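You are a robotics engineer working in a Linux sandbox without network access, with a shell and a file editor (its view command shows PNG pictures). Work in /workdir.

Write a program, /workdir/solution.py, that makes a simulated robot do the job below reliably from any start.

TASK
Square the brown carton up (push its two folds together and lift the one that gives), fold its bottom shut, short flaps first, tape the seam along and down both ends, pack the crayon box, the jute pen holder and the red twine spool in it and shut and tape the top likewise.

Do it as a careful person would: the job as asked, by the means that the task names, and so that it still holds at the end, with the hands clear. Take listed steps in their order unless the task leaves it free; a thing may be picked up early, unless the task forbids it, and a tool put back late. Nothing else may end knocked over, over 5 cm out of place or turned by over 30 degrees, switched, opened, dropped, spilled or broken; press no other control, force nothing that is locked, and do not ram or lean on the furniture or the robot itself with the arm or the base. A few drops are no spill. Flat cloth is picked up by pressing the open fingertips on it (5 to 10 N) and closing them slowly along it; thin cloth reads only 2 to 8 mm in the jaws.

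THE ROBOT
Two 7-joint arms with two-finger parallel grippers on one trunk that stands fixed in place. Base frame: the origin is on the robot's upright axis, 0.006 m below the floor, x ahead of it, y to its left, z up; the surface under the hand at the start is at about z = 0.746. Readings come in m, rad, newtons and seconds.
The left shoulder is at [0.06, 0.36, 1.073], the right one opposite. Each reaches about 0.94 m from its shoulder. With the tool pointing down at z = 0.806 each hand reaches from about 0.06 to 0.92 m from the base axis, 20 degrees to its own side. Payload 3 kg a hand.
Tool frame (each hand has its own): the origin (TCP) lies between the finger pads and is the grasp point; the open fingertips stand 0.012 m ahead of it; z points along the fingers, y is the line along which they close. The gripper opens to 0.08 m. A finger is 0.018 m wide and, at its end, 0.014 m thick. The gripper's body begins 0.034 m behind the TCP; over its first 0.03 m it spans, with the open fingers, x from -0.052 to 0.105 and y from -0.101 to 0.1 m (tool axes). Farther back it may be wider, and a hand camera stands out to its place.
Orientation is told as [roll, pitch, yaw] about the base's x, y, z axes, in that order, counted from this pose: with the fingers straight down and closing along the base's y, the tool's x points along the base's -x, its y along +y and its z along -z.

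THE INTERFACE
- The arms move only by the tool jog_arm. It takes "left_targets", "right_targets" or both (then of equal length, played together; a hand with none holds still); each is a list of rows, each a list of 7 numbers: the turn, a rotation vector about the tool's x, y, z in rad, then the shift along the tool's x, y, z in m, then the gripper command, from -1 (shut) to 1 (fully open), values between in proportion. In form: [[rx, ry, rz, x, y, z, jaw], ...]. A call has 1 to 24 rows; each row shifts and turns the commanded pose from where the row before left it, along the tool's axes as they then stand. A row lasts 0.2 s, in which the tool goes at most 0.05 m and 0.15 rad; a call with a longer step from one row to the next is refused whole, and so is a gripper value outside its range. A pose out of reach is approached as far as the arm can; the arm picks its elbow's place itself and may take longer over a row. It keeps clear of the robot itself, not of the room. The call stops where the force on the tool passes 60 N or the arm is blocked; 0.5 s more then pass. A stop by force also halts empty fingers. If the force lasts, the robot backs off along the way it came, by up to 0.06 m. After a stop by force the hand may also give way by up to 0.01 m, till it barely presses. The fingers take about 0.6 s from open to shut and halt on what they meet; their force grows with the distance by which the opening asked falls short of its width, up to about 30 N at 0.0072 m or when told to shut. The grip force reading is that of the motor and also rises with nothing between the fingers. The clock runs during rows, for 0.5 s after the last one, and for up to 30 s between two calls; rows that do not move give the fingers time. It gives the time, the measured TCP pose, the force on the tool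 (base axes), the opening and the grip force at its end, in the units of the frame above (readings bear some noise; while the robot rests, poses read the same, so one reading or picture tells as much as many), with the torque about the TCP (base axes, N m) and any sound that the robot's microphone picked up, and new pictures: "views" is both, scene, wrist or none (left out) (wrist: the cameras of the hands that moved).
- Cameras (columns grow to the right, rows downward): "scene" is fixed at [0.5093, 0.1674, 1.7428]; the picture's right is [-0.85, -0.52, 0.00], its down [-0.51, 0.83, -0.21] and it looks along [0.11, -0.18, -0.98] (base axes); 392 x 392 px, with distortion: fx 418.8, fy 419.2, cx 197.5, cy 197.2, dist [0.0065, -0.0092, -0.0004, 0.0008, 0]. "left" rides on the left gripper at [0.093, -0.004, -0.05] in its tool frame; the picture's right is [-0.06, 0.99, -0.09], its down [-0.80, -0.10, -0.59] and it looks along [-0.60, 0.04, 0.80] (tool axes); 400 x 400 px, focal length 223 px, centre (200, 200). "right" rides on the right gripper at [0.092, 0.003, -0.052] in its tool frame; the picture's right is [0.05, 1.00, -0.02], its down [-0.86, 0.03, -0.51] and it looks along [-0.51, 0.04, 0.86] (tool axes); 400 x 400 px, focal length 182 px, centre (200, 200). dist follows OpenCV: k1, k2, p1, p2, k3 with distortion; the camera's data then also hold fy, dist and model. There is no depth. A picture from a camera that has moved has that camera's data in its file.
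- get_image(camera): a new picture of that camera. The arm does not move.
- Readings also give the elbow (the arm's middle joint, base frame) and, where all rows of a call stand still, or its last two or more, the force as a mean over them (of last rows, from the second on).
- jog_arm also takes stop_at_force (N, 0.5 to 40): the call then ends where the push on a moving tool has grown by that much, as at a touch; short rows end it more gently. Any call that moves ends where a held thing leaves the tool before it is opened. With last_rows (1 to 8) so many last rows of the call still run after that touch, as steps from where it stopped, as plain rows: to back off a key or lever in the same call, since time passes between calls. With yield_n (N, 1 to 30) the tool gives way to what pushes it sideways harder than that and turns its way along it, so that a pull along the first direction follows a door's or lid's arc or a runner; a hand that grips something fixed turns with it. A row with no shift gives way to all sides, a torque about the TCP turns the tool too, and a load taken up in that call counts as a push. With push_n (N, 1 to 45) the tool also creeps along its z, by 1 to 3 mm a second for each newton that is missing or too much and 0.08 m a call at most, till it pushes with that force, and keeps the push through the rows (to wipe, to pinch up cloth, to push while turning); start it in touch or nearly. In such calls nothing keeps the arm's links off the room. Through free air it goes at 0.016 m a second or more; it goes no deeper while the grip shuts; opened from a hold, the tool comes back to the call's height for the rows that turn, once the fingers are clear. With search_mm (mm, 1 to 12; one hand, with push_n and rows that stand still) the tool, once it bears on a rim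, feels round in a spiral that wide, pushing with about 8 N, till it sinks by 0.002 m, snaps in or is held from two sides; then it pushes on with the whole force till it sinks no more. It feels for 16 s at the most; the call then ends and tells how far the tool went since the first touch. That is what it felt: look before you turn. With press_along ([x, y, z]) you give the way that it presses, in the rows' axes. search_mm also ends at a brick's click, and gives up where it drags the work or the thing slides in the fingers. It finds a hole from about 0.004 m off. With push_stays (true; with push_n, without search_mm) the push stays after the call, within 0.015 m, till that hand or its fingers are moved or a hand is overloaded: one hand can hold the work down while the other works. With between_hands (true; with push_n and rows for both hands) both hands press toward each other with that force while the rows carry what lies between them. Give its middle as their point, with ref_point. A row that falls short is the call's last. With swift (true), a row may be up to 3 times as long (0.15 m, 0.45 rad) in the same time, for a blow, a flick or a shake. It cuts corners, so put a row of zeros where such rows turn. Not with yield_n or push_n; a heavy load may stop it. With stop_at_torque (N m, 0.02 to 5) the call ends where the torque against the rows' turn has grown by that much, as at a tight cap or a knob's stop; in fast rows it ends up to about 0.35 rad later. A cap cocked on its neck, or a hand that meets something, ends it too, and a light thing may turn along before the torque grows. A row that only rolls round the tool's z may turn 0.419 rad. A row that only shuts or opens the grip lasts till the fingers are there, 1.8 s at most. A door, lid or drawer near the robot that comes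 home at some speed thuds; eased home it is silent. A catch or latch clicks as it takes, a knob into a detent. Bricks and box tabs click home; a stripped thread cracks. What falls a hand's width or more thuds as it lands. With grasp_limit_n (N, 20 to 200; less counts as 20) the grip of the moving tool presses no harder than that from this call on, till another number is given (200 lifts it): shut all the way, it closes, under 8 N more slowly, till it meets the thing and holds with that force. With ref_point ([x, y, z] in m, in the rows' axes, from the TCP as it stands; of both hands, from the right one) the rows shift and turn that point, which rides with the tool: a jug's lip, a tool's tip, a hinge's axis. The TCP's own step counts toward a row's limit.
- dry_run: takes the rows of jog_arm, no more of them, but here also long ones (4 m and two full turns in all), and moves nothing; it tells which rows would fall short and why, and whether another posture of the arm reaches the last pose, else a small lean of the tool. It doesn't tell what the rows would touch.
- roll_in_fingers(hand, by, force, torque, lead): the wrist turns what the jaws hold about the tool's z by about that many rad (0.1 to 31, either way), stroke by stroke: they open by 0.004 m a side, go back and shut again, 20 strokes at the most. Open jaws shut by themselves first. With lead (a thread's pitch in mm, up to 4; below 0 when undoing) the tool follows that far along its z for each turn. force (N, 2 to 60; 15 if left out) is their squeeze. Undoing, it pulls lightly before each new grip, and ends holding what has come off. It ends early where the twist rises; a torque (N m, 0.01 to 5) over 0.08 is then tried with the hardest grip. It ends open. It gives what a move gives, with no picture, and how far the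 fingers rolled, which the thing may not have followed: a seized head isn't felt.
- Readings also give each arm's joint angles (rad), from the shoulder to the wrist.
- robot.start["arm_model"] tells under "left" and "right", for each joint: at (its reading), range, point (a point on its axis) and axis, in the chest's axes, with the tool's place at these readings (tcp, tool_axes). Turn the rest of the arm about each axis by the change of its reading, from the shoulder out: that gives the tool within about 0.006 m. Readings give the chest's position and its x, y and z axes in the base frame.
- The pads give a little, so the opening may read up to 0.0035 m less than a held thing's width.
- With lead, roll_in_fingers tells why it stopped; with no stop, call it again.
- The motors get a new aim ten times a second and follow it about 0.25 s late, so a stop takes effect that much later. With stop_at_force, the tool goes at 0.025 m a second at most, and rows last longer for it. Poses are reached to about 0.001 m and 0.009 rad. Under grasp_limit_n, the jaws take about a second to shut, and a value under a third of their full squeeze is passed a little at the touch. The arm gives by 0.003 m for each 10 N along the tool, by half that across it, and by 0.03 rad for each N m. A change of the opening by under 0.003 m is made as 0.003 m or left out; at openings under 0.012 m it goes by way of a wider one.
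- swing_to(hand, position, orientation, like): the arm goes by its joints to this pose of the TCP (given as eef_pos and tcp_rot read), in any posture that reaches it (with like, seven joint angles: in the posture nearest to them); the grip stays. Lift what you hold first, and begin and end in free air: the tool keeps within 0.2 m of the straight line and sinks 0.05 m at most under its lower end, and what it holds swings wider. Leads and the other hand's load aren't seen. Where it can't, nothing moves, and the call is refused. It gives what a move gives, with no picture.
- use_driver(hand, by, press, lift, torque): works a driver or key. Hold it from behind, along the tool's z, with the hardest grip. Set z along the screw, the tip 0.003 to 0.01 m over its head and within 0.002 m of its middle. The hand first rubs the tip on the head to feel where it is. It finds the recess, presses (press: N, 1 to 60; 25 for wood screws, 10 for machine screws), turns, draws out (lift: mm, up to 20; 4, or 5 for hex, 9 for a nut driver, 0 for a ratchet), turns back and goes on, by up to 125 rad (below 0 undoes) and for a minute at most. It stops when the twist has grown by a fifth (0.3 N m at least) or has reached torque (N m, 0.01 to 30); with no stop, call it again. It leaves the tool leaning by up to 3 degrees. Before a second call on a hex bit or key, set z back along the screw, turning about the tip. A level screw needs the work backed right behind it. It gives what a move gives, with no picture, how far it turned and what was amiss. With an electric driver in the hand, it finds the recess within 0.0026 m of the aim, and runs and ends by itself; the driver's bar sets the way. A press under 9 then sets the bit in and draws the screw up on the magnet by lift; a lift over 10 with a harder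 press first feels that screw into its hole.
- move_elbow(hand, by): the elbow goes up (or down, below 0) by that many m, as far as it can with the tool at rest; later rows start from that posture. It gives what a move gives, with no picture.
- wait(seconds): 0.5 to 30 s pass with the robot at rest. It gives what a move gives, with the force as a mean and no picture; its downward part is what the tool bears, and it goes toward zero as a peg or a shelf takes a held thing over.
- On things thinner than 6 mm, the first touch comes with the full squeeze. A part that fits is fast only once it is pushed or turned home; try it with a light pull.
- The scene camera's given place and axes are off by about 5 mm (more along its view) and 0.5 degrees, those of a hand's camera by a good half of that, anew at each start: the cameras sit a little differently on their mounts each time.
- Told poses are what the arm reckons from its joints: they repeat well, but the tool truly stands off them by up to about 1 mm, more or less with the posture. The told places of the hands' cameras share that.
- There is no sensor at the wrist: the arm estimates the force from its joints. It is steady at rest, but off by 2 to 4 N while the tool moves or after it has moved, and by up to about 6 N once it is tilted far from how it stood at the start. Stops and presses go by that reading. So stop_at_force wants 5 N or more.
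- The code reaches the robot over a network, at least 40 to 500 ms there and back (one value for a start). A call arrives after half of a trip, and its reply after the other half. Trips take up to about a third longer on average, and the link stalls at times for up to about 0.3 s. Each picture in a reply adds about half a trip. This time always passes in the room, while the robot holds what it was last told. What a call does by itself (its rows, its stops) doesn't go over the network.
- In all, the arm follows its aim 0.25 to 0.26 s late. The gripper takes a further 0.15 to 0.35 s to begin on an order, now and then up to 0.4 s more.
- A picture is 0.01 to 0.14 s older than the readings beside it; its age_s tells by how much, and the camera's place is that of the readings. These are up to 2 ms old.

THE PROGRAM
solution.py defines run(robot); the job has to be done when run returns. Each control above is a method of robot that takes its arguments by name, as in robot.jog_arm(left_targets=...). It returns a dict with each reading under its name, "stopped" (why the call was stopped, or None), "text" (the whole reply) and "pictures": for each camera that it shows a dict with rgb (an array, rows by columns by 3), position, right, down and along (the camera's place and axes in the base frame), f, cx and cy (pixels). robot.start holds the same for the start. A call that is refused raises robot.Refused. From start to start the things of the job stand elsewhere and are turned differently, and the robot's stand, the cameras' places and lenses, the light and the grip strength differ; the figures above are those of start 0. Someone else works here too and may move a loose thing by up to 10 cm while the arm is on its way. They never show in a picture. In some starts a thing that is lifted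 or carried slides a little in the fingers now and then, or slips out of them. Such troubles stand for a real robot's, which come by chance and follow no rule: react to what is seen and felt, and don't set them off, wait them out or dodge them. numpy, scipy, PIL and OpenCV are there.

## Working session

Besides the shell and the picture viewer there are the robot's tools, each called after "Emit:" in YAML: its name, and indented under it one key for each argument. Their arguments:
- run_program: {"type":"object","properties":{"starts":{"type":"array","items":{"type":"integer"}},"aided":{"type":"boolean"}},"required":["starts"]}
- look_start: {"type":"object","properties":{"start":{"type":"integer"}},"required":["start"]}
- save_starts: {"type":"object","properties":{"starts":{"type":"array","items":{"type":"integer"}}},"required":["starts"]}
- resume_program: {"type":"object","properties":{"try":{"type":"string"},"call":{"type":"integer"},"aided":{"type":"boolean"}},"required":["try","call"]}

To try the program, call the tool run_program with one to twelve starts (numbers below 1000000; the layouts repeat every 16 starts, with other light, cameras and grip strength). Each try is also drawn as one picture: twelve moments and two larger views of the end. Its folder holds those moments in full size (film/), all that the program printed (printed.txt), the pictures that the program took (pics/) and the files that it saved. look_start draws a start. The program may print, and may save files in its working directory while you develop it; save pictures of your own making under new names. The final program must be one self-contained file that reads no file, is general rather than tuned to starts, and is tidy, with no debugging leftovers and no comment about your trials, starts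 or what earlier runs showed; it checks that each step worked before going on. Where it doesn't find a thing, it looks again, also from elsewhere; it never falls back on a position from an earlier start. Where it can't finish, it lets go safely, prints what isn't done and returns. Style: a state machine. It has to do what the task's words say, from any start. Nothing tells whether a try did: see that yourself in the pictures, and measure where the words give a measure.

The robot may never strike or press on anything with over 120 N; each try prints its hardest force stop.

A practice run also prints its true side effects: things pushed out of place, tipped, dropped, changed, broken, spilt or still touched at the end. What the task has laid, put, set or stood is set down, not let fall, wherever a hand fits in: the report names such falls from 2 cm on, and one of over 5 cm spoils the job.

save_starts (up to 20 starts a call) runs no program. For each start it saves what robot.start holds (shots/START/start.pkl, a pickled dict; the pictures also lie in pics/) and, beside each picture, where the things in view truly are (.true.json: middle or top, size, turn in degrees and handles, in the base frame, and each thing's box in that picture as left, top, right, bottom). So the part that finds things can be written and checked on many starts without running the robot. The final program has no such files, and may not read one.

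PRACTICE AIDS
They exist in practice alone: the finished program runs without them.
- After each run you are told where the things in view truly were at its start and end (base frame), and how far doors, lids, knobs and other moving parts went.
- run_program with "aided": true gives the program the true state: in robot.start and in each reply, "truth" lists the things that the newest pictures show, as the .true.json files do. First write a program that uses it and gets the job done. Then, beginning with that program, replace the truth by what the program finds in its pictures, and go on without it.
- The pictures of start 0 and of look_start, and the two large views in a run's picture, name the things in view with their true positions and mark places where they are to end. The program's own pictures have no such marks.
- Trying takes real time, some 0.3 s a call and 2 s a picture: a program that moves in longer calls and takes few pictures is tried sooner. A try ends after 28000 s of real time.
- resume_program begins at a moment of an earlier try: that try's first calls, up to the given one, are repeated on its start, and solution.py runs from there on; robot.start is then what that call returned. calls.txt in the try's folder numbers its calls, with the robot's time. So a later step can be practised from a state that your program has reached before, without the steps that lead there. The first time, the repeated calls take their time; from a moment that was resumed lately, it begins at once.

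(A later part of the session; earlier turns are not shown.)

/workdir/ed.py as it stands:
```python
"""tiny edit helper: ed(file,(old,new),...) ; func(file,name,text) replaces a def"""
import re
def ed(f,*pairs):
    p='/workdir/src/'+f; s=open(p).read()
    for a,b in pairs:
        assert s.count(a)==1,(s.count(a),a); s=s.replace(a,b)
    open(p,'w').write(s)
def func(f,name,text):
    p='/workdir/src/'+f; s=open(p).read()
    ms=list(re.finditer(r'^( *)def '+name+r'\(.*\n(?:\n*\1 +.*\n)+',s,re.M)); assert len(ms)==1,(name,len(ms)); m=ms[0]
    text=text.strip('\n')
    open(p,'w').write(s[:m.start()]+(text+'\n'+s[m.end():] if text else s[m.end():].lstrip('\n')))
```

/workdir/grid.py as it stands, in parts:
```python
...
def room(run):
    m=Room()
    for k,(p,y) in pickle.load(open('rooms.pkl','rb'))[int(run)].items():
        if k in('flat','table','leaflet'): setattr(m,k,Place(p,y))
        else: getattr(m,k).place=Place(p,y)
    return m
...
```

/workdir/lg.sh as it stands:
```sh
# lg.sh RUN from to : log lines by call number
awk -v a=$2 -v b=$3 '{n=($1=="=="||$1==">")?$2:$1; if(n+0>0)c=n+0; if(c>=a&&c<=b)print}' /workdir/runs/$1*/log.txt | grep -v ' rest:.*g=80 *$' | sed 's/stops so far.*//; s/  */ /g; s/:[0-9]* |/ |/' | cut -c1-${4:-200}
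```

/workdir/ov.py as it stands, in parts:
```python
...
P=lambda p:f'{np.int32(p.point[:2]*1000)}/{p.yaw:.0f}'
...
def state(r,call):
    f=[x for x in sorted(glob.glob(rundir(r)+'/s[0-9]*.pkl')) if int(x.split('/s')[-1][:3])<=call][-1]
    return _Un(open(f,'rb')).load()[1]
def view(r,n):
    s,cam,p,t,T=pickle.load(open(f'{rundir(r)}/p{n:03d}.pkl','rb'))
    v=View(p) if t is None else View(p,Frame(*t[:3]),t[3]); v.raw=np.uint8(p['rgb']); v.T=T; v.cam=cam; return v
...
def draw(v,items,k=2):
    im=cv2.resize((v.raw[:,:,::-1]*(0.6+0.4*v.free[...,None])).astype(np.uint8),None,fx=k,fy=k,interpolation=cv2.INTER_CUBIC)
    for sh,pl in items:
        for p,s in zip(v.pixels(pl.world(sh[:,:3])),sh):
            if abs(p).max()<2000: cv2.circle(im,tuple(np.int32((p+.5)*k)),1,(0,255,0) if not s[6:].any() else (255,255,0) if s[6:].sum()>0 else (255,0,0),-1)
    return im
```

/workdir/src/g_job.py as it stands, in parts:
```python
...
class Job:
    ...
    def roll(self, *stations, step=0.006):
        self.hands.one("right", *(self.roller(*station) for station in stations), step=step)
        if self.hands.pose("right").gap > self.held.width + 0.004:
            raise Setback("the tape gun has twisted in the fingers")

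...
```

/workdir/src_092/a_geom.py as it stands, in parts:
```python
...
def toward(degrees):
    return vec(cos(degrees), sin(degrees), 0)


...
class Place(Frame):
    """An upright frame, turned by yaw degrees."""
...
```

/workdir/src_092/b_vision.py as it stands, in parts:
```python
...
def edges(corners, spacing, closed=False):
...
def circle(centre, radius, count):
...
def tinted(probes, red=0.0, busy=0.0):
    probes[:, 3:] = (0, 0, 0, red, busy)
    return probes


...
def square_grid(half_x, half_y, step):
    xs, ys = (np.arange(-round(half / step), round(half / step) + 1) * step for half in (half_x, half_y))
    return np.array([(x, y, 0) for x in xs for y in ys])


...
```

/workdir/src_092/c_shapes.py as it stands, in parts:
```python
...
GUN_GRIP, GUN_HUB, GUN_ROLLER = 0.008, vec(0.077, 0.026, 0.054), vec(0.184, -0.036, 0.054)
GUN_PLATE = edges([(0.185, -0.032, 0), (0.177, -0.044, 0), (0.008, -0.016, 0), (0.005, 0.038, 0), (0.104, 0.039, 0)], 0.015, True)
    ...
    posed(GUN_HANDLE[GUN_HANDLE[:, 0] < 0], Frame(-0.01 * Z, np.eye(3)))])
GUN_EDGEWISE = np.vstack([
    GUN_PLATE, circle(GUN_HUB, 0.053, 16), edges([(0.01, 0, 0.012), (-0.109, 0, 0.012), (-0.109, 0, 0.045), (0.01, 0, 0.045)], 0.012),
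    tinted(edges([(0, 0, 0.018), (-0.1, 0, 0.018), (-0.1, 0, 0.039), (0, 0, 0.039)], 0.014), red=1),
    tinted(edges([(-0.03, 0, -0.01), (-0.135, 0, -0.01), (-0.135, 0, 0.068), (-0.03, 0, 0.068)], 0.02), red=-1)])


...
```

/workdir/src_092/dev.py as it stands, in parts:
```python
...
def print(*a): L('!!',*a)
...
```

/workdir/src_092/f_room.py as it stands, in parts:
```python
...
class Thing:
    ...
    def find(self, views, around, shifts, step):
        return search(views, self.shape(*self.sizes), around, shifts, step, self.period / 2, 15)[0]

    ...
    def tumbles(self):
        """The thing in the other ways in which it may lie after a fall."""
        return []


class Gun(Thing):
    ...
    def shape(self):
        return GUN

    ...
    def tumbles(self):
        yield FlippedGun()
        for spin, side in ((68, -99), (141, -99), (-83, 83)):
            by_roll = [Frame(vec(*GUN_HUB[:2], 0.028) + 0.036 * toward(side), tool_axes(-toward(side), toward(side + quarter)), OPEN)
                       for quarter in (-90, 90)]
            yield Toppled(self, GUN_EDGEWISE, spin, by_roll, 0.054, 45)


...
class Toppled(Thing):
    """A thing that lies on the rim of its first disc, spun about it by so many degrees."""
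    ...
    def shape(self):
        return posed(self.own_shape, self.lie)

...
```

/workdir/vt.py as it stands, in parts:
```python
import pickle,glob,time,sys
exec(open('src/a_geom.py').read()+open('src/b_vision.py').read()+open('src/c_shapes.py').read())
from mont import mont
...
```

View /workdir/v/a.png

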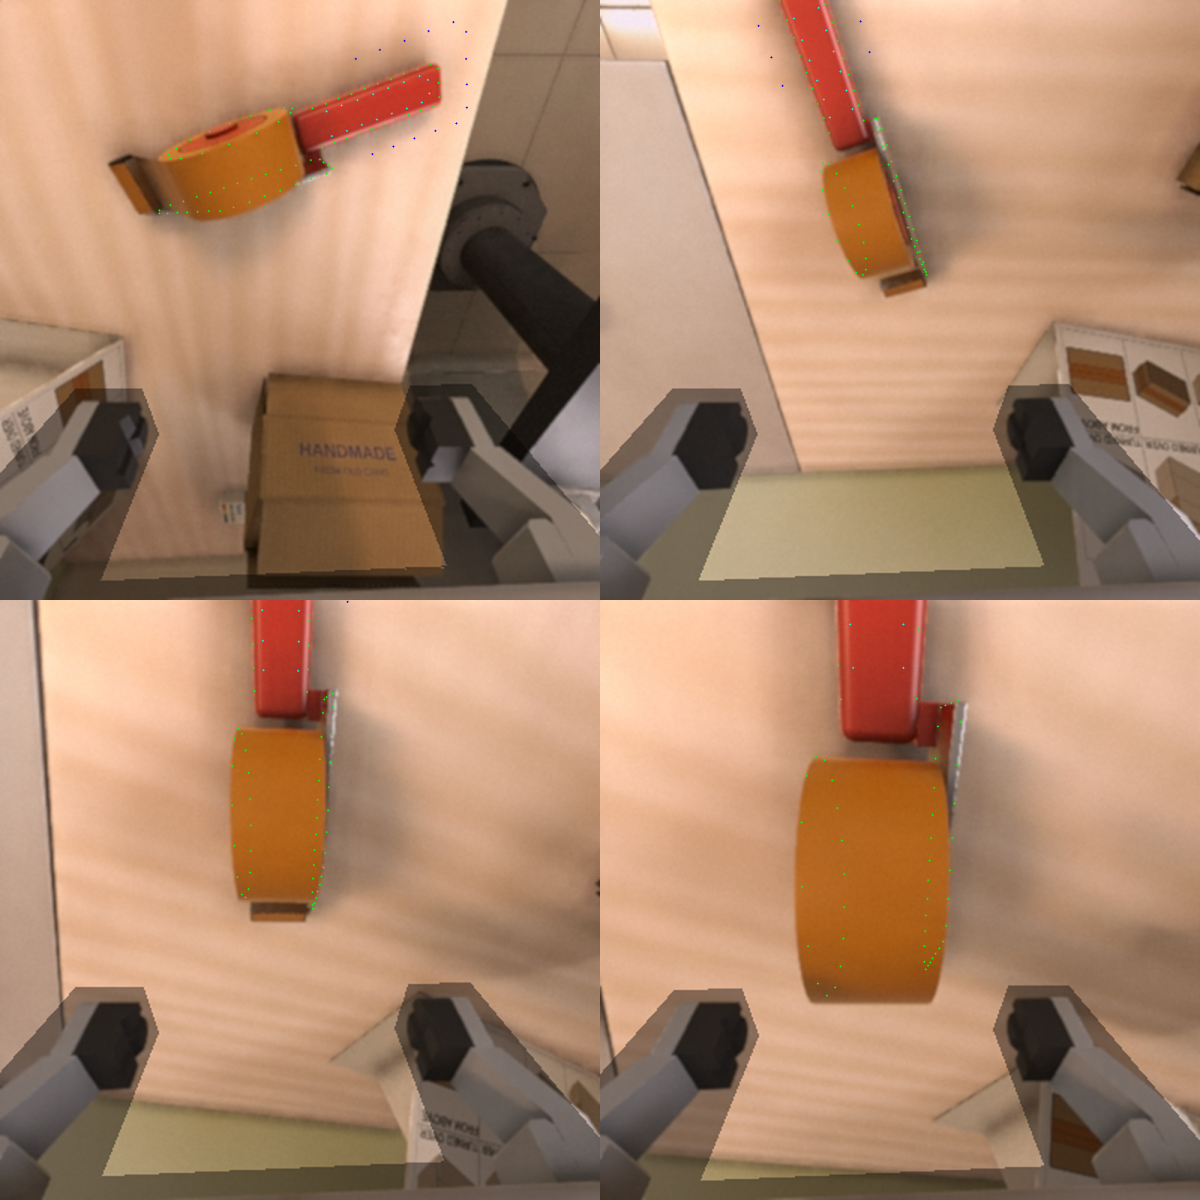

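```bash
cd /workdir && grep -l "hunt Toppled" runs/*/log.txt | while read f; do echo $f $(grep -B6 "hunt Toppled" $f | grep -m1 "find" | cut -c1-30) $(grep -o "gun:[-0-9,/]*t[89][0-9]" $f | head -1); done; echo; grep -l "hunt FlippedGun" runs/*/log.txt | tr '\n' ' '; echo;  grep -l "hunt Gun" runs/*/log.txt | tr '\n' ' '
```

```text
runs/079_start41/log.txt > 155 find tape gun 0.27 455 gun:498,-352,793/-28/t91
runs/092_start68/log.txt > 159 find tape gun 0.32 539 gun:663,-435,776/19/t90

runs/079_start41/log.txt runs/085_start49/log.txt runs/085_start60/log.txt runs/092_start77/log.txt 
runs/079_start41/log.txt runs/085_start49/log.txt runs/085_start50/log.txt runs/085_start60/log.txt runs/087_start104/log.txt runs/087_start61/log.txt runs/087_start69/log.txt runs/092_start61/log.txt runs/092_start75/log.txt 
```

```bash
cd /workdir && grep -l "gun:[-0-9,/]*t[89][0-9]" runs/*/log.txt | while read f; do n=$(grep -c "left the tool" $f); l=$(grep "left the tool" $f | grep -o "gun:[-0-9,/]*t[89][0-9]" | head -1); [ -n "$l" ] && echo $f $l $(ls $(dirname $f)/p*.pkl 2>/dev/null | wc -l); done; grep -l "set_right" runs/*/log.txt | tr '\n' ' '; echo; bash lg.sh 079_start41 150 175 120 | grep -E "find|hunt|polish"
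```

```text
runs/070_start25/log.txt gun:669,-88,791/167/t90 101
runs/079_start41/log.txt gun:498,-352,793/-28/t91 102
runs/092_start68/log.txt gun:663,-435,776/19/t90 52
runs/079_start41/log.txt runs/085_start49/log.txt runs/085_start60/log.txt 
 > 155 find tape gun 0.27 455,-335,742/-28.6
 > 155 find tape gun 0.18 463,-321,742/-19.2
 > 155 find tape gun 0.49 508,-392,742/-118.6
 > 155 find tape gun 0.20 445,-363,742/-106.4
 > 155 find tape gun 0.35 538,-332,742/64.2
 > 155 hunt Toppled 508,-392,742/-118.6
 > 160 find tape gun 0.53 503,-387,742/-117.7
 > 160 find tape gun 0.51 517,-395,742/-117.7
 > 160 polish 503,-387,742/-117.7 []
 > 162 find tape gun 0.44 515,-393,742/-117.7
 > 162 find tape gun 0.44 515,-393,742/-117.7
 > 162 polish 515,-393,742/-117.4 []
```

```bash
cd /workdir && python3 - <<'E'
from ed import *
ed('c_shapes.py',('''GUN_EDGEWISE = np.vstack([
    GUN_PLATE, circle(GUN_HUB, 0.053, 16), edges([(0.01, 0, 0.012), (-0.109, 0, 0.012), (-0.109, 0, 0.045), (0.01, 0, 0.045)], 0.012),
    tinted(edges([(0, 0, 0.018), (-0.1, 0, 0.018), (-0.1, 0, 0.039), (0, 0, 0.039)], 0.014), red=1),
    tinted(edges([(-0.03, 0, -0.01), (-0.135, 0, -0.01), (-0.135, 0, 0.068), (-0.03, 0, 0.068)], 0.02), red=-1)])
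''','''

def edgewise_shape(up):
    """The tape gun as seen from that bearing about its roll."""
    rims = np.vstack([circle((*GUN_HUB[:2], z), 0.053, 32) for z in (0.005, GUN_HUB[2])])
    return np.vstack([
        GUN_PLATE[::2], rims[(rims[:, :3] - GUN_HUB) @ toward(up) > 0],
        edges([(0.018, 0, 0.012), (-0.109, 0, 0.012), (-0.109, 0, 0.045), (0.018, 0, 0.045)], 0.012, closed=True),
        tinted(edges([(0.015, 0, 0.018), (-0.1, 0, 0.018), (-0.1, 0, 0.039), (0.015, 0, 0.039)], 0.014), red=1),
        tinted(edges([(-0.03, 0, -0.01), (-0.135, 0, -0.01), (-0.135, 0, 0.068), (-0.03, 0, 0.068)], 0.02), red=-1)])
'''))
ed('f_room.py',('Toppled(self, GUN_EDGEWISE, spin,','Toppled(self, edgewise_shape(-spin), spin,'))
E
bash lg.sh 070_start25 0 999 120 | grep -A25 "left the tool" | grep -E "left the|find|polish|==" | head -30
cat > t68.py <<'E'
from ov import *
ims=[]
for r,at,ns in (('092_start68',(.685,-.395,110),(157,159,165,167)),('079_start41',(.51,-.39,-118),(153,155,160,162))):
    S=state(r,ns[0]); room=S['room']
    forms=[room.gun,*room.gun.tumbles()]
    for n in ns:
        v=view(r,n)
        res=[f.find([v],Place((*at[:2],room.table.point[2]),at[2]),square_grid(.06,.06,.012),.012) for f in forms]
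        print(n,*[f'{sc:.2f} {P(pl)}' for sc,pl in res])
        k=int(np.argmax([x[0] for x in res]))
        ims.append(draw(v,[(forms[k].shape(),res[k][1])],k=1))
cv2.imwrite('v/a.png',np.vstack([np.hstack(ims[:4]),np.hstack(ims[4:])]))
E
python3 t68.py
```

```text
 153 tape | r 602,-69,1187 e=-54,-73,2 r=2 F=1,0,1 g=0 thud row 13 (right hand): the held thing left the tool; the comma
!! tape: stopped in row 13 (right hand): the held thing left the tool; the commanded pose is now the measured one
== 155 recover t=310 BB=45 FB=45 LB=90 RB=92 FT=1 LW=87
== 160 fold_long t=316 BB=45 FB=45 LB=90 RB=92 FT=1 LW=87
== 169 tape t=337 BB=48 FB=48 LB=90 RB=92 FT=1 LW=88
 > 174 find tape gun 0.18 295,-520,742/-94.8
 > 179 find tape gun 0.20 444,328,742/1.1
 > 183 find tape gun 0.19 295,-521,742/-93.8
 > 188 find tape gun 0.18 666,-114,742/-9.7
157 0.27 [ 632 -456]/13 0.19 [ 636 -440]/23 0.42 [ 707 -451]/-71 0.24 [ 670 -474]/-62 0.46 [ 686 -395]/109
159 0.24 [ 651 -453]/6 0.22 [ 637 -441]/18 0.45 [ 705 -449]/-72 0.34 [ 640 -459]/272 0.54 [ 683 -395]/110
165 0.19 [ 660 -446]/8 0.15 [ 635 -438]/20 0.39 [ 707 -451]/-72 0.26 [ 657 -466]/-76 0.47 [ 683 -396]/109
167 0.16 [ 659 -384]/203 0.15 [ 708 -464]/202 0.33 [ 707 -451]/-71 0.19 [ 705 -452]/-71 0.39 [ 686 -395]/109
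153 0.27 [ 463 -338]/-23 0.23 [ 472 -321]/-17 0.51 [ 512 -393]/-119 0.28 [ 490 -391]/-92 0.37 [ 539 -342]/-300
155 0.28 [ 453 -336]/-28 0.18 [ 461 -325]/-22 0.57 [ 507 -392]/-119 0.32 [ 460 -369]/-107 0.46 [ 534 -340]/-299
160 0.25 [ 447 -339]/-38 0.16 [ 475 -333]/-27 0.56 [ 508 -390]/-118 0.32 [ 485 -377]/-124 0.48 [ 526 -334]/-297
162 0.22 [ 466 -353]/-36 0.20 [ 460 -394]/-209 0.47 [ 513 -393]/-118 0.25 [ 537 -410]/-128 0.38 [ 520 -330]/-296
```

View /workdir/v/a.png

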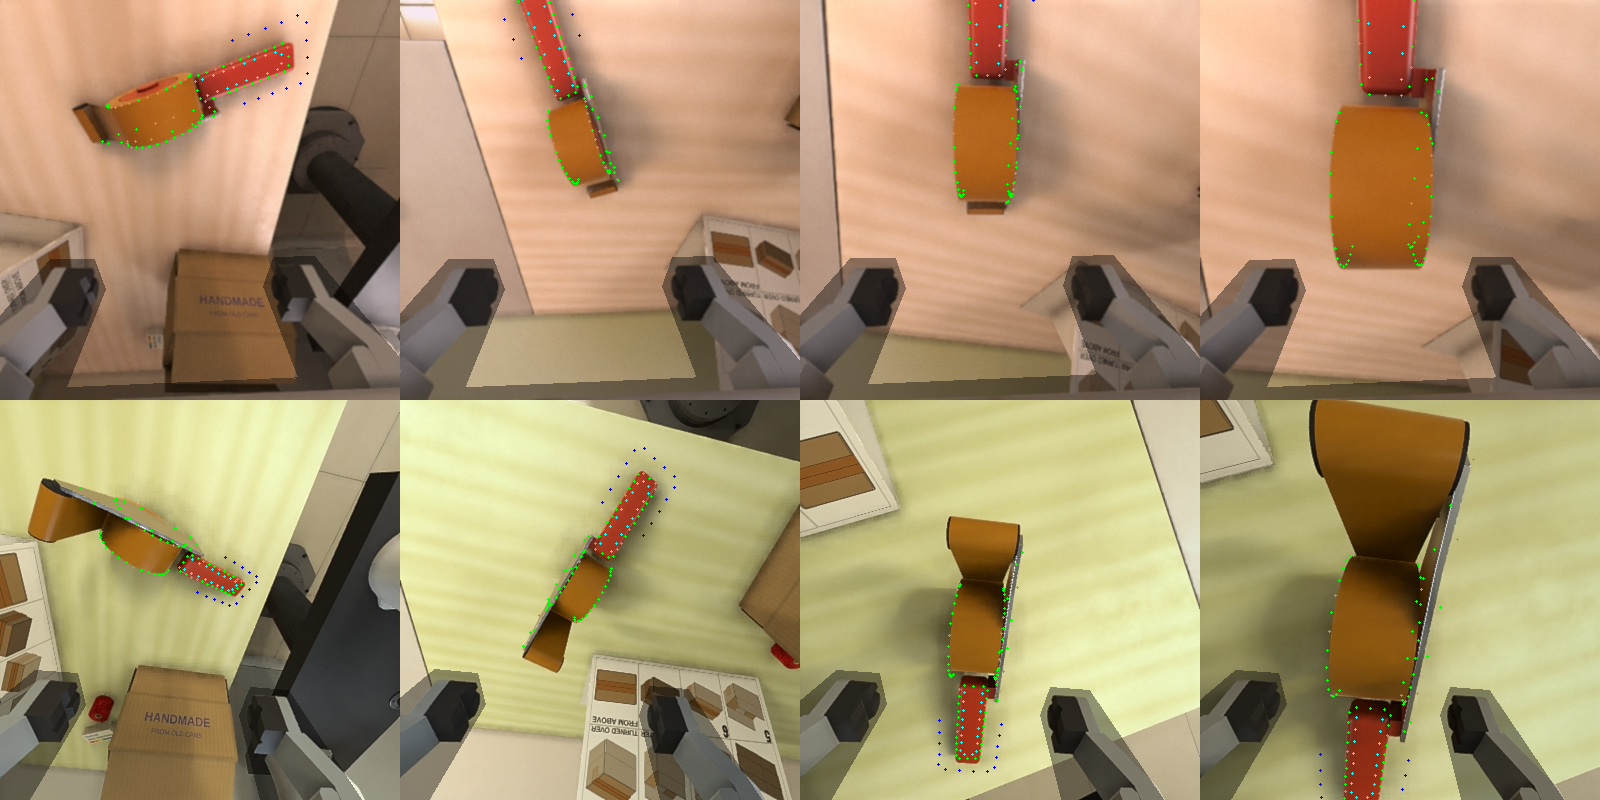

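```bash
cd /workdir && python3 - <<'E'
from ed import *
ed('c_shapes.py',('''    return np.vstack([
        GUN_PLATE[::2], rims[(rims[:, :3] - GUN_HUB) @ toward(up) > 0],
''','''    x, y, z = GUN_ROLLER
    return np.vstack([
        GUN_PLATE[::2], rims[(rims[:, :3] - GUN_HUB) @ toward(up) > 0],
        edges([(x - 0.01, y, 0), (x + 0.01, y, 0), (x + 0.01, y, z), (x - 0.01, y, z)], 0.008),
'''))
E
python3 t68.py
```

```text
157 0.27 [ 632 -456]/13 0.19 [ 636 -440]/23 0.38 [ 707 -451]/-71 0.24 [ 671 -472]/-60 0.48 [ 687 -395]/109
159 0.24 [ 651 -453]/6 0.22 [ 637 -441]/18 0.39 [ 705 -449]/-72 0.32 [ 639 -459]/271 0.54 [ 687 -395]/109
165 0.19 [ 660 -446]/8 0.15 [ 635 -438]/20 0.34 [ 707 -451]/-72 0.24 [ 655 -465]/-77 0.45 [ 688 -396]/108
167 0.16 [ 659 -384]/203 0.15 [ 708 -464]/202 0.32 [ 707 -451]/-71 0.18 [ 681 -397]/108 0.34 [ 686 -395]/109
153 0.27 [ 463 -338]/-23 0.23 [ 472 -321]/-17 0.52 [ 513 -394]/-118 0.29 [ 491 -391]/-91 0.34 [ 540 -343]/-301
155 0.28 [ 453 -336]/-28 0.18 [ 461 -325]/-22 0.57 [ 508 -391]/-118 0.30 [ 460 -369]/-107 0.41 [ 535 -338]/-298
160 0.25 [ 447 -339]/-38 0.16 [ 475 -333]/-27 0.56 [ 513 -393]/-118 0.32 [ 532 -406]/-124 0.44 [ 526 -334]/-297
162 0.22 [ 466 -353]/-36 0.20 [ 460 -394]/-209 0.47 [ 511 -392]/-118 0.24 [ 539 -412]/-128 0.34 [ 537 -339]/-298
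```

```bash
cd /workdir && cat disp.py && cat dryall.sh && ls *.py && grep -h "left the tool" runs/*/log.txt | grep -E "^ +[0-9]+ (tape|park|put|set_right|lay|press|roll)" | sed 's/thud row.*comman//; s/  */ /g' | cut -c1-150 | sort -u | head -40
```

```text
"""disp.py LAYOUT: displace the thing at its k-th approach by 9 cm in 8 directions and dry-run the recovery"""
import sys,copy,dry
from dry import *
n=int(sys.argv[1])
f=sorted(x for x in glob.glob('runs/*/s0[01]*_feel_table.pkl') if int(x.split('start')[1].split('/')[0])%16==n and x[5:8]>='049')
import builtins; dry.max=builtins.max; out=[]; dry.print=lambda *a,**k: out.append(' '.join(map(str,a)))
R=Fake(); j=Job(R); j.room=dry._Un(open(f[-1],'rb')).load()[1]['room']; R.job=j; j.room.backed=1; j.stand_back(); R.base={k:v for k,v in R.base.items() if k!='pictures'}; R.start=R.read(); j.hands.state=R.start
Job.hunt=lambda j,t:(list(j.look_down(t.place)),j.hands.trail.clear(),t)[-1]
class Skip(Exception): pass
plan=[None]; seen=[]
def see(j,t,span=.13):
    if span>.1: seen.append(t.name)
    if plan[0] is not None and span>.1:
        t.place=Place(t.place.point+.09*toward(plan[0]),t.place.yaw); plan[0]=None; d=t.cover(); p=np.c_[d[:,:2],np.full(len(d),j.room.table.point[2]+.005)]
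        free=np.minimum(j.clearance(p,t),j.room.from_rim(p)+.03*(t is j.room.gun)*3)
        if not j.carton: free=np.minimum(free,j.room.from_flat(p))
        if (free-d[:,2]).min()<.01: raise Skip
        out.append(P(t.place))
    return True
Job.see_thing=see
st=j.feel_table; tot=bad=0
while st:
    name=st.__name__; j.lookouts=None; j0=copy.deepcopy(j); j.lookouts=cycle([(0.36, 0.27, 1.2)]); seen.clear(); R.worst={}; st=st(); base={k:v[0] for k,v in R.worst.items()}
    if not seen: continue
    tn=seen[0]
    for a in range(0,360,45):
        k=copy.deepcopy(j0); k.lookouts=cycle([(0.36, 0.27, 1.2)]); plan[0]=a; out.clear(); k.hands.robot.worst={}; s=getattr(k,name); g=len(k.room.goods)
        try:
            for i in range(30):
                s=k.step(s)
                if s is None or s.__name__ in('slide','check_tape') or len(k.room.goods)<g: break
        except Skip: continue
        w=[f'{q}={v*1000:.0f}@{x}' for q,(v,x) in k.hands.robot.worst.items() if v<min(base.get(q,0),-.02 if 'sill' in q else -.01 if 'leaf' in q else 0)-.003]
        tot+=1
        if s is None or i==29 or w: bad+=s is None or i==29; print(n,name,tn.split()[1],out[0],'FAIL '+out[-1] if s is None or i==29 else '',*w,flush=True)
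        if s is None and len(sys.argv)>2:
            t=k.lost; list(k.look_down(t.place)); print('   q',k.hands.robot.q[t.hand])
            for g in t.grips():
                p=carried(t.place,g); print('    ',round(bearing(p.axes[:,0])),round(g.axes[2,0],2),'clear',round(k.hand_clearance(p,t),3),'stretch',round(k.room.stretch(t.hand,p.at(z=-WRIST)),3),k.hands.reaches(t.hand,p.shifted(.2*Z),p))
            break
print(n,'total',tot,'bad',bad)
cd /workdir; for n in ${@:-$(seq 0 15)}; do (OMP_NUM_THREADS=1 python3 dry.py $n > /tmp/dry$n.txt 2>&1) & done; wait; for n in ${@:-$(seq 0 15)}; do cat /tmp/dry$n.txt; done | sed 's/  */ /g; s/make_room //g; s/feel_table //' | cut -c1-520
build.py
disp.py
dry.py
e1.py
e_data.py
e_flip.py
e_flip0.py
e_long.py
e_long0.py
e_pack.py
e_short.py
e_spread.py
e_square.py
e_stand.py
e_tape1.py
e_tape2.py
e_tape3.py
ed.py
endv.py
fake.py
fs.py
geo.py
grid.py
kin.py
lay.py
legs.py
lib0.py
lib1.py
map.py
mkrooms.py
mont.py
montr.py
ov.py
pv.py
snd.py
solution.py
t.py
t2.py
t68.py
tr.py
tv.py
ua.py
vt.py
wp.py
x.py
x1.py
 101 tape:1182 | r 582,-476,814 e=0,0,-9 r=0 F=-1,-1,-1 g=0 row 5 (right hand): the held thing left the tool; the comman 
 143 tape:1481 | r 454,-354,1072 e=-197,-380,-114 r=122 F=2,-1,2 g=0 thud row 11 (right hand): the held thing left the tool; the comma gun:498,-352,79
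 147 tape:1560 | r 666,-410,939 e=-107,-378,-228 r=127 F=3,1,3 g=0 gun:663,-435,776/19/t90
 153 tape:1277 | r 602,-69,1187 e=-54,-73,2 r=2 F=1,0,1 g=0 thud row 13 (right hand): the held thing left the tool; the comma BB=45 FB=45 carton:474,1
 153 tape:1310 | r 471,-243,1180 e=-185,-246,-5 r=12 F=0,1,0 g=0 gun:581,-251,770/-157/t177
 166 set_right:1569 | r 535,-388,935 e=-45,58,-12 r=38 F=0,0,1 g=0 gun:560,-185,769/16/t175
 168 tape:1576 | r 583,-291,1173 e=-57,156,120 r=112 F=0,0,1 g=0 thud row 15 (right hand): the held thing left the tool; the comma 
 170 put:1193 | r 726,-343,868 e=1,0,77 r=0 F=-1,-1,1 g=0 thud row 10 (right hand): the held thing left the tool; the comma gun:741,-431,769/75/t177
 174 put:1193 | r 642,-446,802 e=1,1,9 r=0 F=0,0,2 g=0 row 14 (right hand): the held thing left the tool; the comma gun:683,-444,773/-12
 174 tape:1522 | r 537,-377,818 e=0,0,-9 r=0 F=0,2,0 g=0 row 5 (right hand): the held thing left the tool; the comman 
 186 tape:1309 | r 240,-779,806 e=0,0,-4 r=0 F=0,0,-2 g=0 row 6 (right hand): the held thing left the tool; the comman 
 228 tape:1481 | r 534,-174,1189 e=-117,-201,3 r=4 F=0,2,-1 g=0 gun:585,-247,798/172/t86
 23 park:1029 | r 632,-264,815 e=-117,-30,2 r=0 F=0,2,0 g=44 row 5 (right hand): the held thing left the tool; the comman holder:581,-276,765/157
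 23 park:1212 | r 589,-469,858 e=0,35,1 r=10 F=0,0,0 g=0 row 5 (right hand): the held thing left the tool; the comman gun:610,-448,771/45
 265 tape:1309 | r 239,-776,811 F=0,0,-2 g=0 row 6 (right hand): the held thing left the tool; the comman gun:290,-779,760/-44
 283 tape:1530 | r 241,-774,810 F=1,0,2 g=0 row 6 (right hand): the held thing left the tool; the comman gun:262,-797,760/-70
 335 tape:1145 | r 654,-413,810 F=-1,2,1 g=0 row 6 (right hand): the held thing left the tool; the comman gun:684,-379,760/37
 347 tape:1559 | r 709,-347,818 F=2,0,0 g=0 row 6 (right hand): the held thing left the tool; the comman gun:731,-333,768/31
 352 tape:1559 | r 639,-448,823 F=0,1,0 g=0 row 6 (right hand): the held thing left the tool; the comman gun:667,-446,773/-7
 368 put:980 | r 659,-414,789 e=4,0,9 r=0 F=-2,-1,2 g=0 row 14 (right hand): the held thing left the tool; the comma gun:702,-388,759/37
 37 park:1181 | r 692,-146,850 e=236,603,0 r=0 F=0,-1,0 g=34 row 5 (right hand): the held thing left the tool; the comman spool:693,-147,753/6
 391 tape:1523 | r 514,-431,936 e=-221,-415,-170 r=119 F=-1,-2,-2 g=0 row 4 (right hand): the held thing left the tool; the comman gun:497,-495,766/11
 427 tape:1315 | r 238,-782,804 e=0,0,-7 r=0 F=1,1,-2 g=0 row 6 (right hand): the held thing left the tool; the comman 
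 431 tape:1523 | r 538,-376,1037 e=-207,-368,-80 r=108 F=-3,1,-1 g=0 row 6 (right hand): the held thing left the tool; the comman gun:440,-356,776/24/
 65 park:971 | l 710,256,785 e=-9,-1,0 r=11 F=-1,0,2 g=42 row 5 (left hand): the held thing left the tool; the command box:679,239,754/-152
 85 park:1181 | r 763,-359,837 F=-1,0,0 g=46 thud row 24 (right hand): the held thing left the tool; the comma box:763,-359,742/125
```

```bash
cd /workdir && cat dry.py
```

```text
"""dry.py RUN [v]: kinematic dry run of the real program from RUN's feel_table state; prints per-state worst IK error / clearances"""
import warnings;warnings.simplefilter('ignore')
import sys,glob,pickle,io,os,numpy as np
from kin import Arm
exec(''.join(open(f).read() for f in sorted(glob.glob('src/?_*.py'))))
np.set_printoptions(precision=2,suppress=True,linewidth=170)
class _Un(pickle.Unpickler):
    def persistent_load(s,k): return globals()[k]
P=lambda p:f'{np.int32(p.point*1000)}/{p.yaw:.0f}'
class Fake:
    class Refused(Exception): pass
    def __init__(s):
        st=pickle.load(open('shots/0/start.pkl','rb')); s.arm={h:Arm(st,h) for h in HANDS}; s.base=st
        s.q={h:np.array(st[h+'_joint angles']) for h in HANDS}; s.cmd={h:s.arm[h].fk(s.q[h])[:2] for h in HANDS}; s.gap=dict.fromkeys(HANDS,.08); s.start=s.read(); s.worst={}; s.job=None
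    def read(s):
        d=dict(s.base); d['stopped']=None; d['text']='heard: rip, snap'
        for h in HANDS:
            p,R=s.cmd[h]; d[h+'_eef_pos']=list(p); d[h+'_tcp_rot']=list(Rotation.from_matrix(R@DOWN).as_euler('xyz')); d[h+'_finger_gap']=s.gap[h]; d[h+'_joint angles']=list(s.q[h]); d[h+'_elbow']=list(s.arm[h].fk(s.q[h])[2][3])
        return d
    def balls(s,h):
        p,R,J,A=s.arm[h].fk(s.q[h]); c,r=hand_balls(Frame(p,R,s.gap[h])); w=J[5]; e=J[3]
        L=[e+(w-e)*k for k in np.linspace(0,1,6)]+[p-R[:,2]*.27]
        return np.vstack([c,L]),np.r_[r,[.07,.065,.06,.06,.06,.06,.05]]
    def note(s,k,v):
        f=sys._getframe(1)
        while not isinstance(f.f_locals.get('self'),Job) or f.f_code.co_name in('through','roll','<lambda>','<genexpr>'): f=f.f_back
        if v<s.worst.get(k,(9,))[0]: s.worst[k]=(v,f'{f.f_code.co_name}:{f.f_lineno-f.f_code.co_firstlineno}')
    def check(s):
        B={h:s.balls(h) for h in HANDS}; m=s.job.room
        s.note('arms',(np.linalg.norm(B['left'][0][:,None]-B['right'][0],axis=2)-B['left'][1][:,None]-B['right'][1]).min())
        for h,(c,r) in B.items():
            s.note(h[0]+'leaf',(m.from_leaflet(c)-r).min()-.01); s.note(h[0]+'wall',(TABLE_HALF-m.table.local(c)[:,1]-r).min())
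            _,_,J,Ax=s.arm[h].fk(s.q[h]); S=np.array([(0.075,0,.055),(0.095,-.05,.022),(.085,-.11,.022),(.052,-.18,.05)]); c5=m.table.local(J[5]-S[:,:1]*Ax[5]-S[:,1:2]*Ax[4])
            s.note(h[0]+'sill',(.54+.04*(c5[:,2]>1.13)-c5[:,1]-S[:,2]).min())
            s.note(h[0]+'body',(np.linalg.norm(c[:-4,:2],axis=1)-r[:-4]).min()-.07)
            q=s.q[h]; a=s.arm[h]; mm=np.minimum(q-a.lo,a.hi-q); s.note(f'{h[0]}q{mm.argmin()+1}',(mm.min()-.05)/10)
    def jog_arm(s,left_targets=None,right_targets=None,**k):
        for i in range(len(left_targets or right_targets)):
            for h,rows in(('left',left_targets),('right',right_targets)):
                if not rows: continue
                r=rows[i]; p,R=s.cmd[h]; s.cmd[h]=(p+R@r[3:6],R@Rotation.from_rotvec(r[:3]).as_matrix()); s.gap[h]=(r[6]+1)*.04
                s.q[h],e=s.arm[h].ik(*s.cmd[h],s.q[h],null=0.02); s.note(h[0]+'IK',.002-e)
            s.check()
        d=s.read()
        if k.get('stop_at_force')==6: d['stopped']='as much as was asked'; d[h+'_eef_pos'][2]=d['left_eef_pos'][2]*0+d[h+'_eef_pos'][2]
        return d
    def dry_run(s,**k):
        (h,rows),=k.items(); h=h[:-8]; q=s.q[h]; p,R=s.cmd[h]
        for r in rows:
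            p,R=p+R@r[3:6],R@Rotation.from_rotvec(r[:3]).as_matrix(); q,e=s.arm[h].follow(q,p,R,.02)
            if e>.004: return {'text':'fall short'}
        return {'text':''}
    def swing_to(s,hand,position,orientation,like):
        R=Rotation.from_euler('xyz',orientation).as_matrix()@DOWN; a=s.arm[hand]; q=s.q[hand]; nom=a.nom; a.nom=np.array(like)
        q,e=a.follow(q,np.array(position),R)
        for _ in range(12): q,e=a.ik(np.array(position),R,q,null=.3)
        a.nom=nom
        if e>.003: raise s.Refused
        s.q[hand]=q; s.cmd[hand]=(np.array(position),R); return s.read()
    def move_elbow(s,hand,by):
        a=s.arm[hand]; q=s.q[hand]; nom=a.nom
        for _ in range(8):
            c=[]
            for d in(-1,1):
                a.nom=q+np.array([d,0,-d,0,0,0,0]); c.append(a.ik(*s.cmd[hand],q,null=.04)[0])
            q=max(c,key=lambda q:a.fk(q)[2][3][2])
        a.nom=nom; s.q[hand]=q; return s.read()
def see_flat(j): j.rest(j.flat_lookout() if hasattr(j,'flat_lookout') else Place(j.room.flat.point,j.room.flat.yaw/2),0.3); return 0
def mock():
    Job.see_thing=lambda *a:True; Job.lost_hold=lambda j:False
    globals()['search']=lambda v,sh,pl,*a,**k:[(1,pl)]
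    Carton.fitted=lambda c,v:(1,c); Carton.tape_contrast=lambda c,v:np.ones(15)
    Hands.view=lambda *a:type("V",(),{"red_share":lambda s:1})()
    def grip(h,hand,gap,**o):
        h.one(hand,h.aim[hand].shifted(0,gap)); return sys._getframe(1).f_locals.get('thing',Gun).width if 'thing' in sys._getframe(1).f_locals else .003
    Hands.grip=grip
    def pr(j,end,z,pitch): j.roll((end*.132,z,pitch),(end*.118,z,pitch)); return end*.118
    Job.press_roller=pr; Room.set_height=lambda *a:None
def go(run,work=None,verbose=True):
    f=sorted(x for x in glob.glob('runs/*/s0[01]*_feel_table.pkl') if int(x.split('start')[1].split('/')[0])%16==int(run) and x[5:8]>='049')
    R=Fake(); j=Job(R)
    if f: j.room=_Un(open(f[-1],'rb')).load()[1]['room']
    else:
        for k,(p,y) in pickle.load(open('rooms.pkl','rb'))[int(run)].items():
            if k in('flat','table','leaflet'): setattr(j.room,k,Place(p,y))
            else: getattr(j.room,k).place=Place(p,y)
    R.job=j; m=j.room; m.backed=1; j.stand_back()
    print('\n#',run,end='')
    if 0: print(run,'table',P(m.table),'flat',P(m.flat),'leaf',P(m.leaflet),*[P(t.place) for t in m.loose])
    if work: m.choose_work_place=lambda:setattr(m,'work',Place((*work[:2],m.table.point[2]),work[2]))
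    st=j.feel_table; tot=0
    for _ in range(30):
        R.worst={}; n=st.__name__; was=[t.place for t in(m.gun,m.holder,m.spool,m.box)]
        try: st=st()
        except Setback as e: print('  !!',n,e); break
        bad=[f'{k}={v*1000:.0f}@{w}' for k,(v,w) in R.worst.items() if v<0]; tot+=sum(min(v,0) for v,w in R.worst.values())
        if n=='feel_table': bad.append('work '+P(m.work))
        if n=='make_room': bad+=[t.name.split()[1]+P(t.place) for t,w in zip((m.gun,m.holder,m.spool,m.box),was) if t.place is not w]
        if bad and verbose: print('  ',n,*bad,end=';')
        if st is None: break
    return j
mock()
_m=max
def max(*a,**k):
    r=_m(*a,**k)
    if getattr(k.get("key"),"__name__","")=="merit": print(" lift",r,end="")
    return r
if __name__=='__main__':
    for r in sys.argv[1].split(','): go(r,*map(eval,sys.argv[2:]))
```

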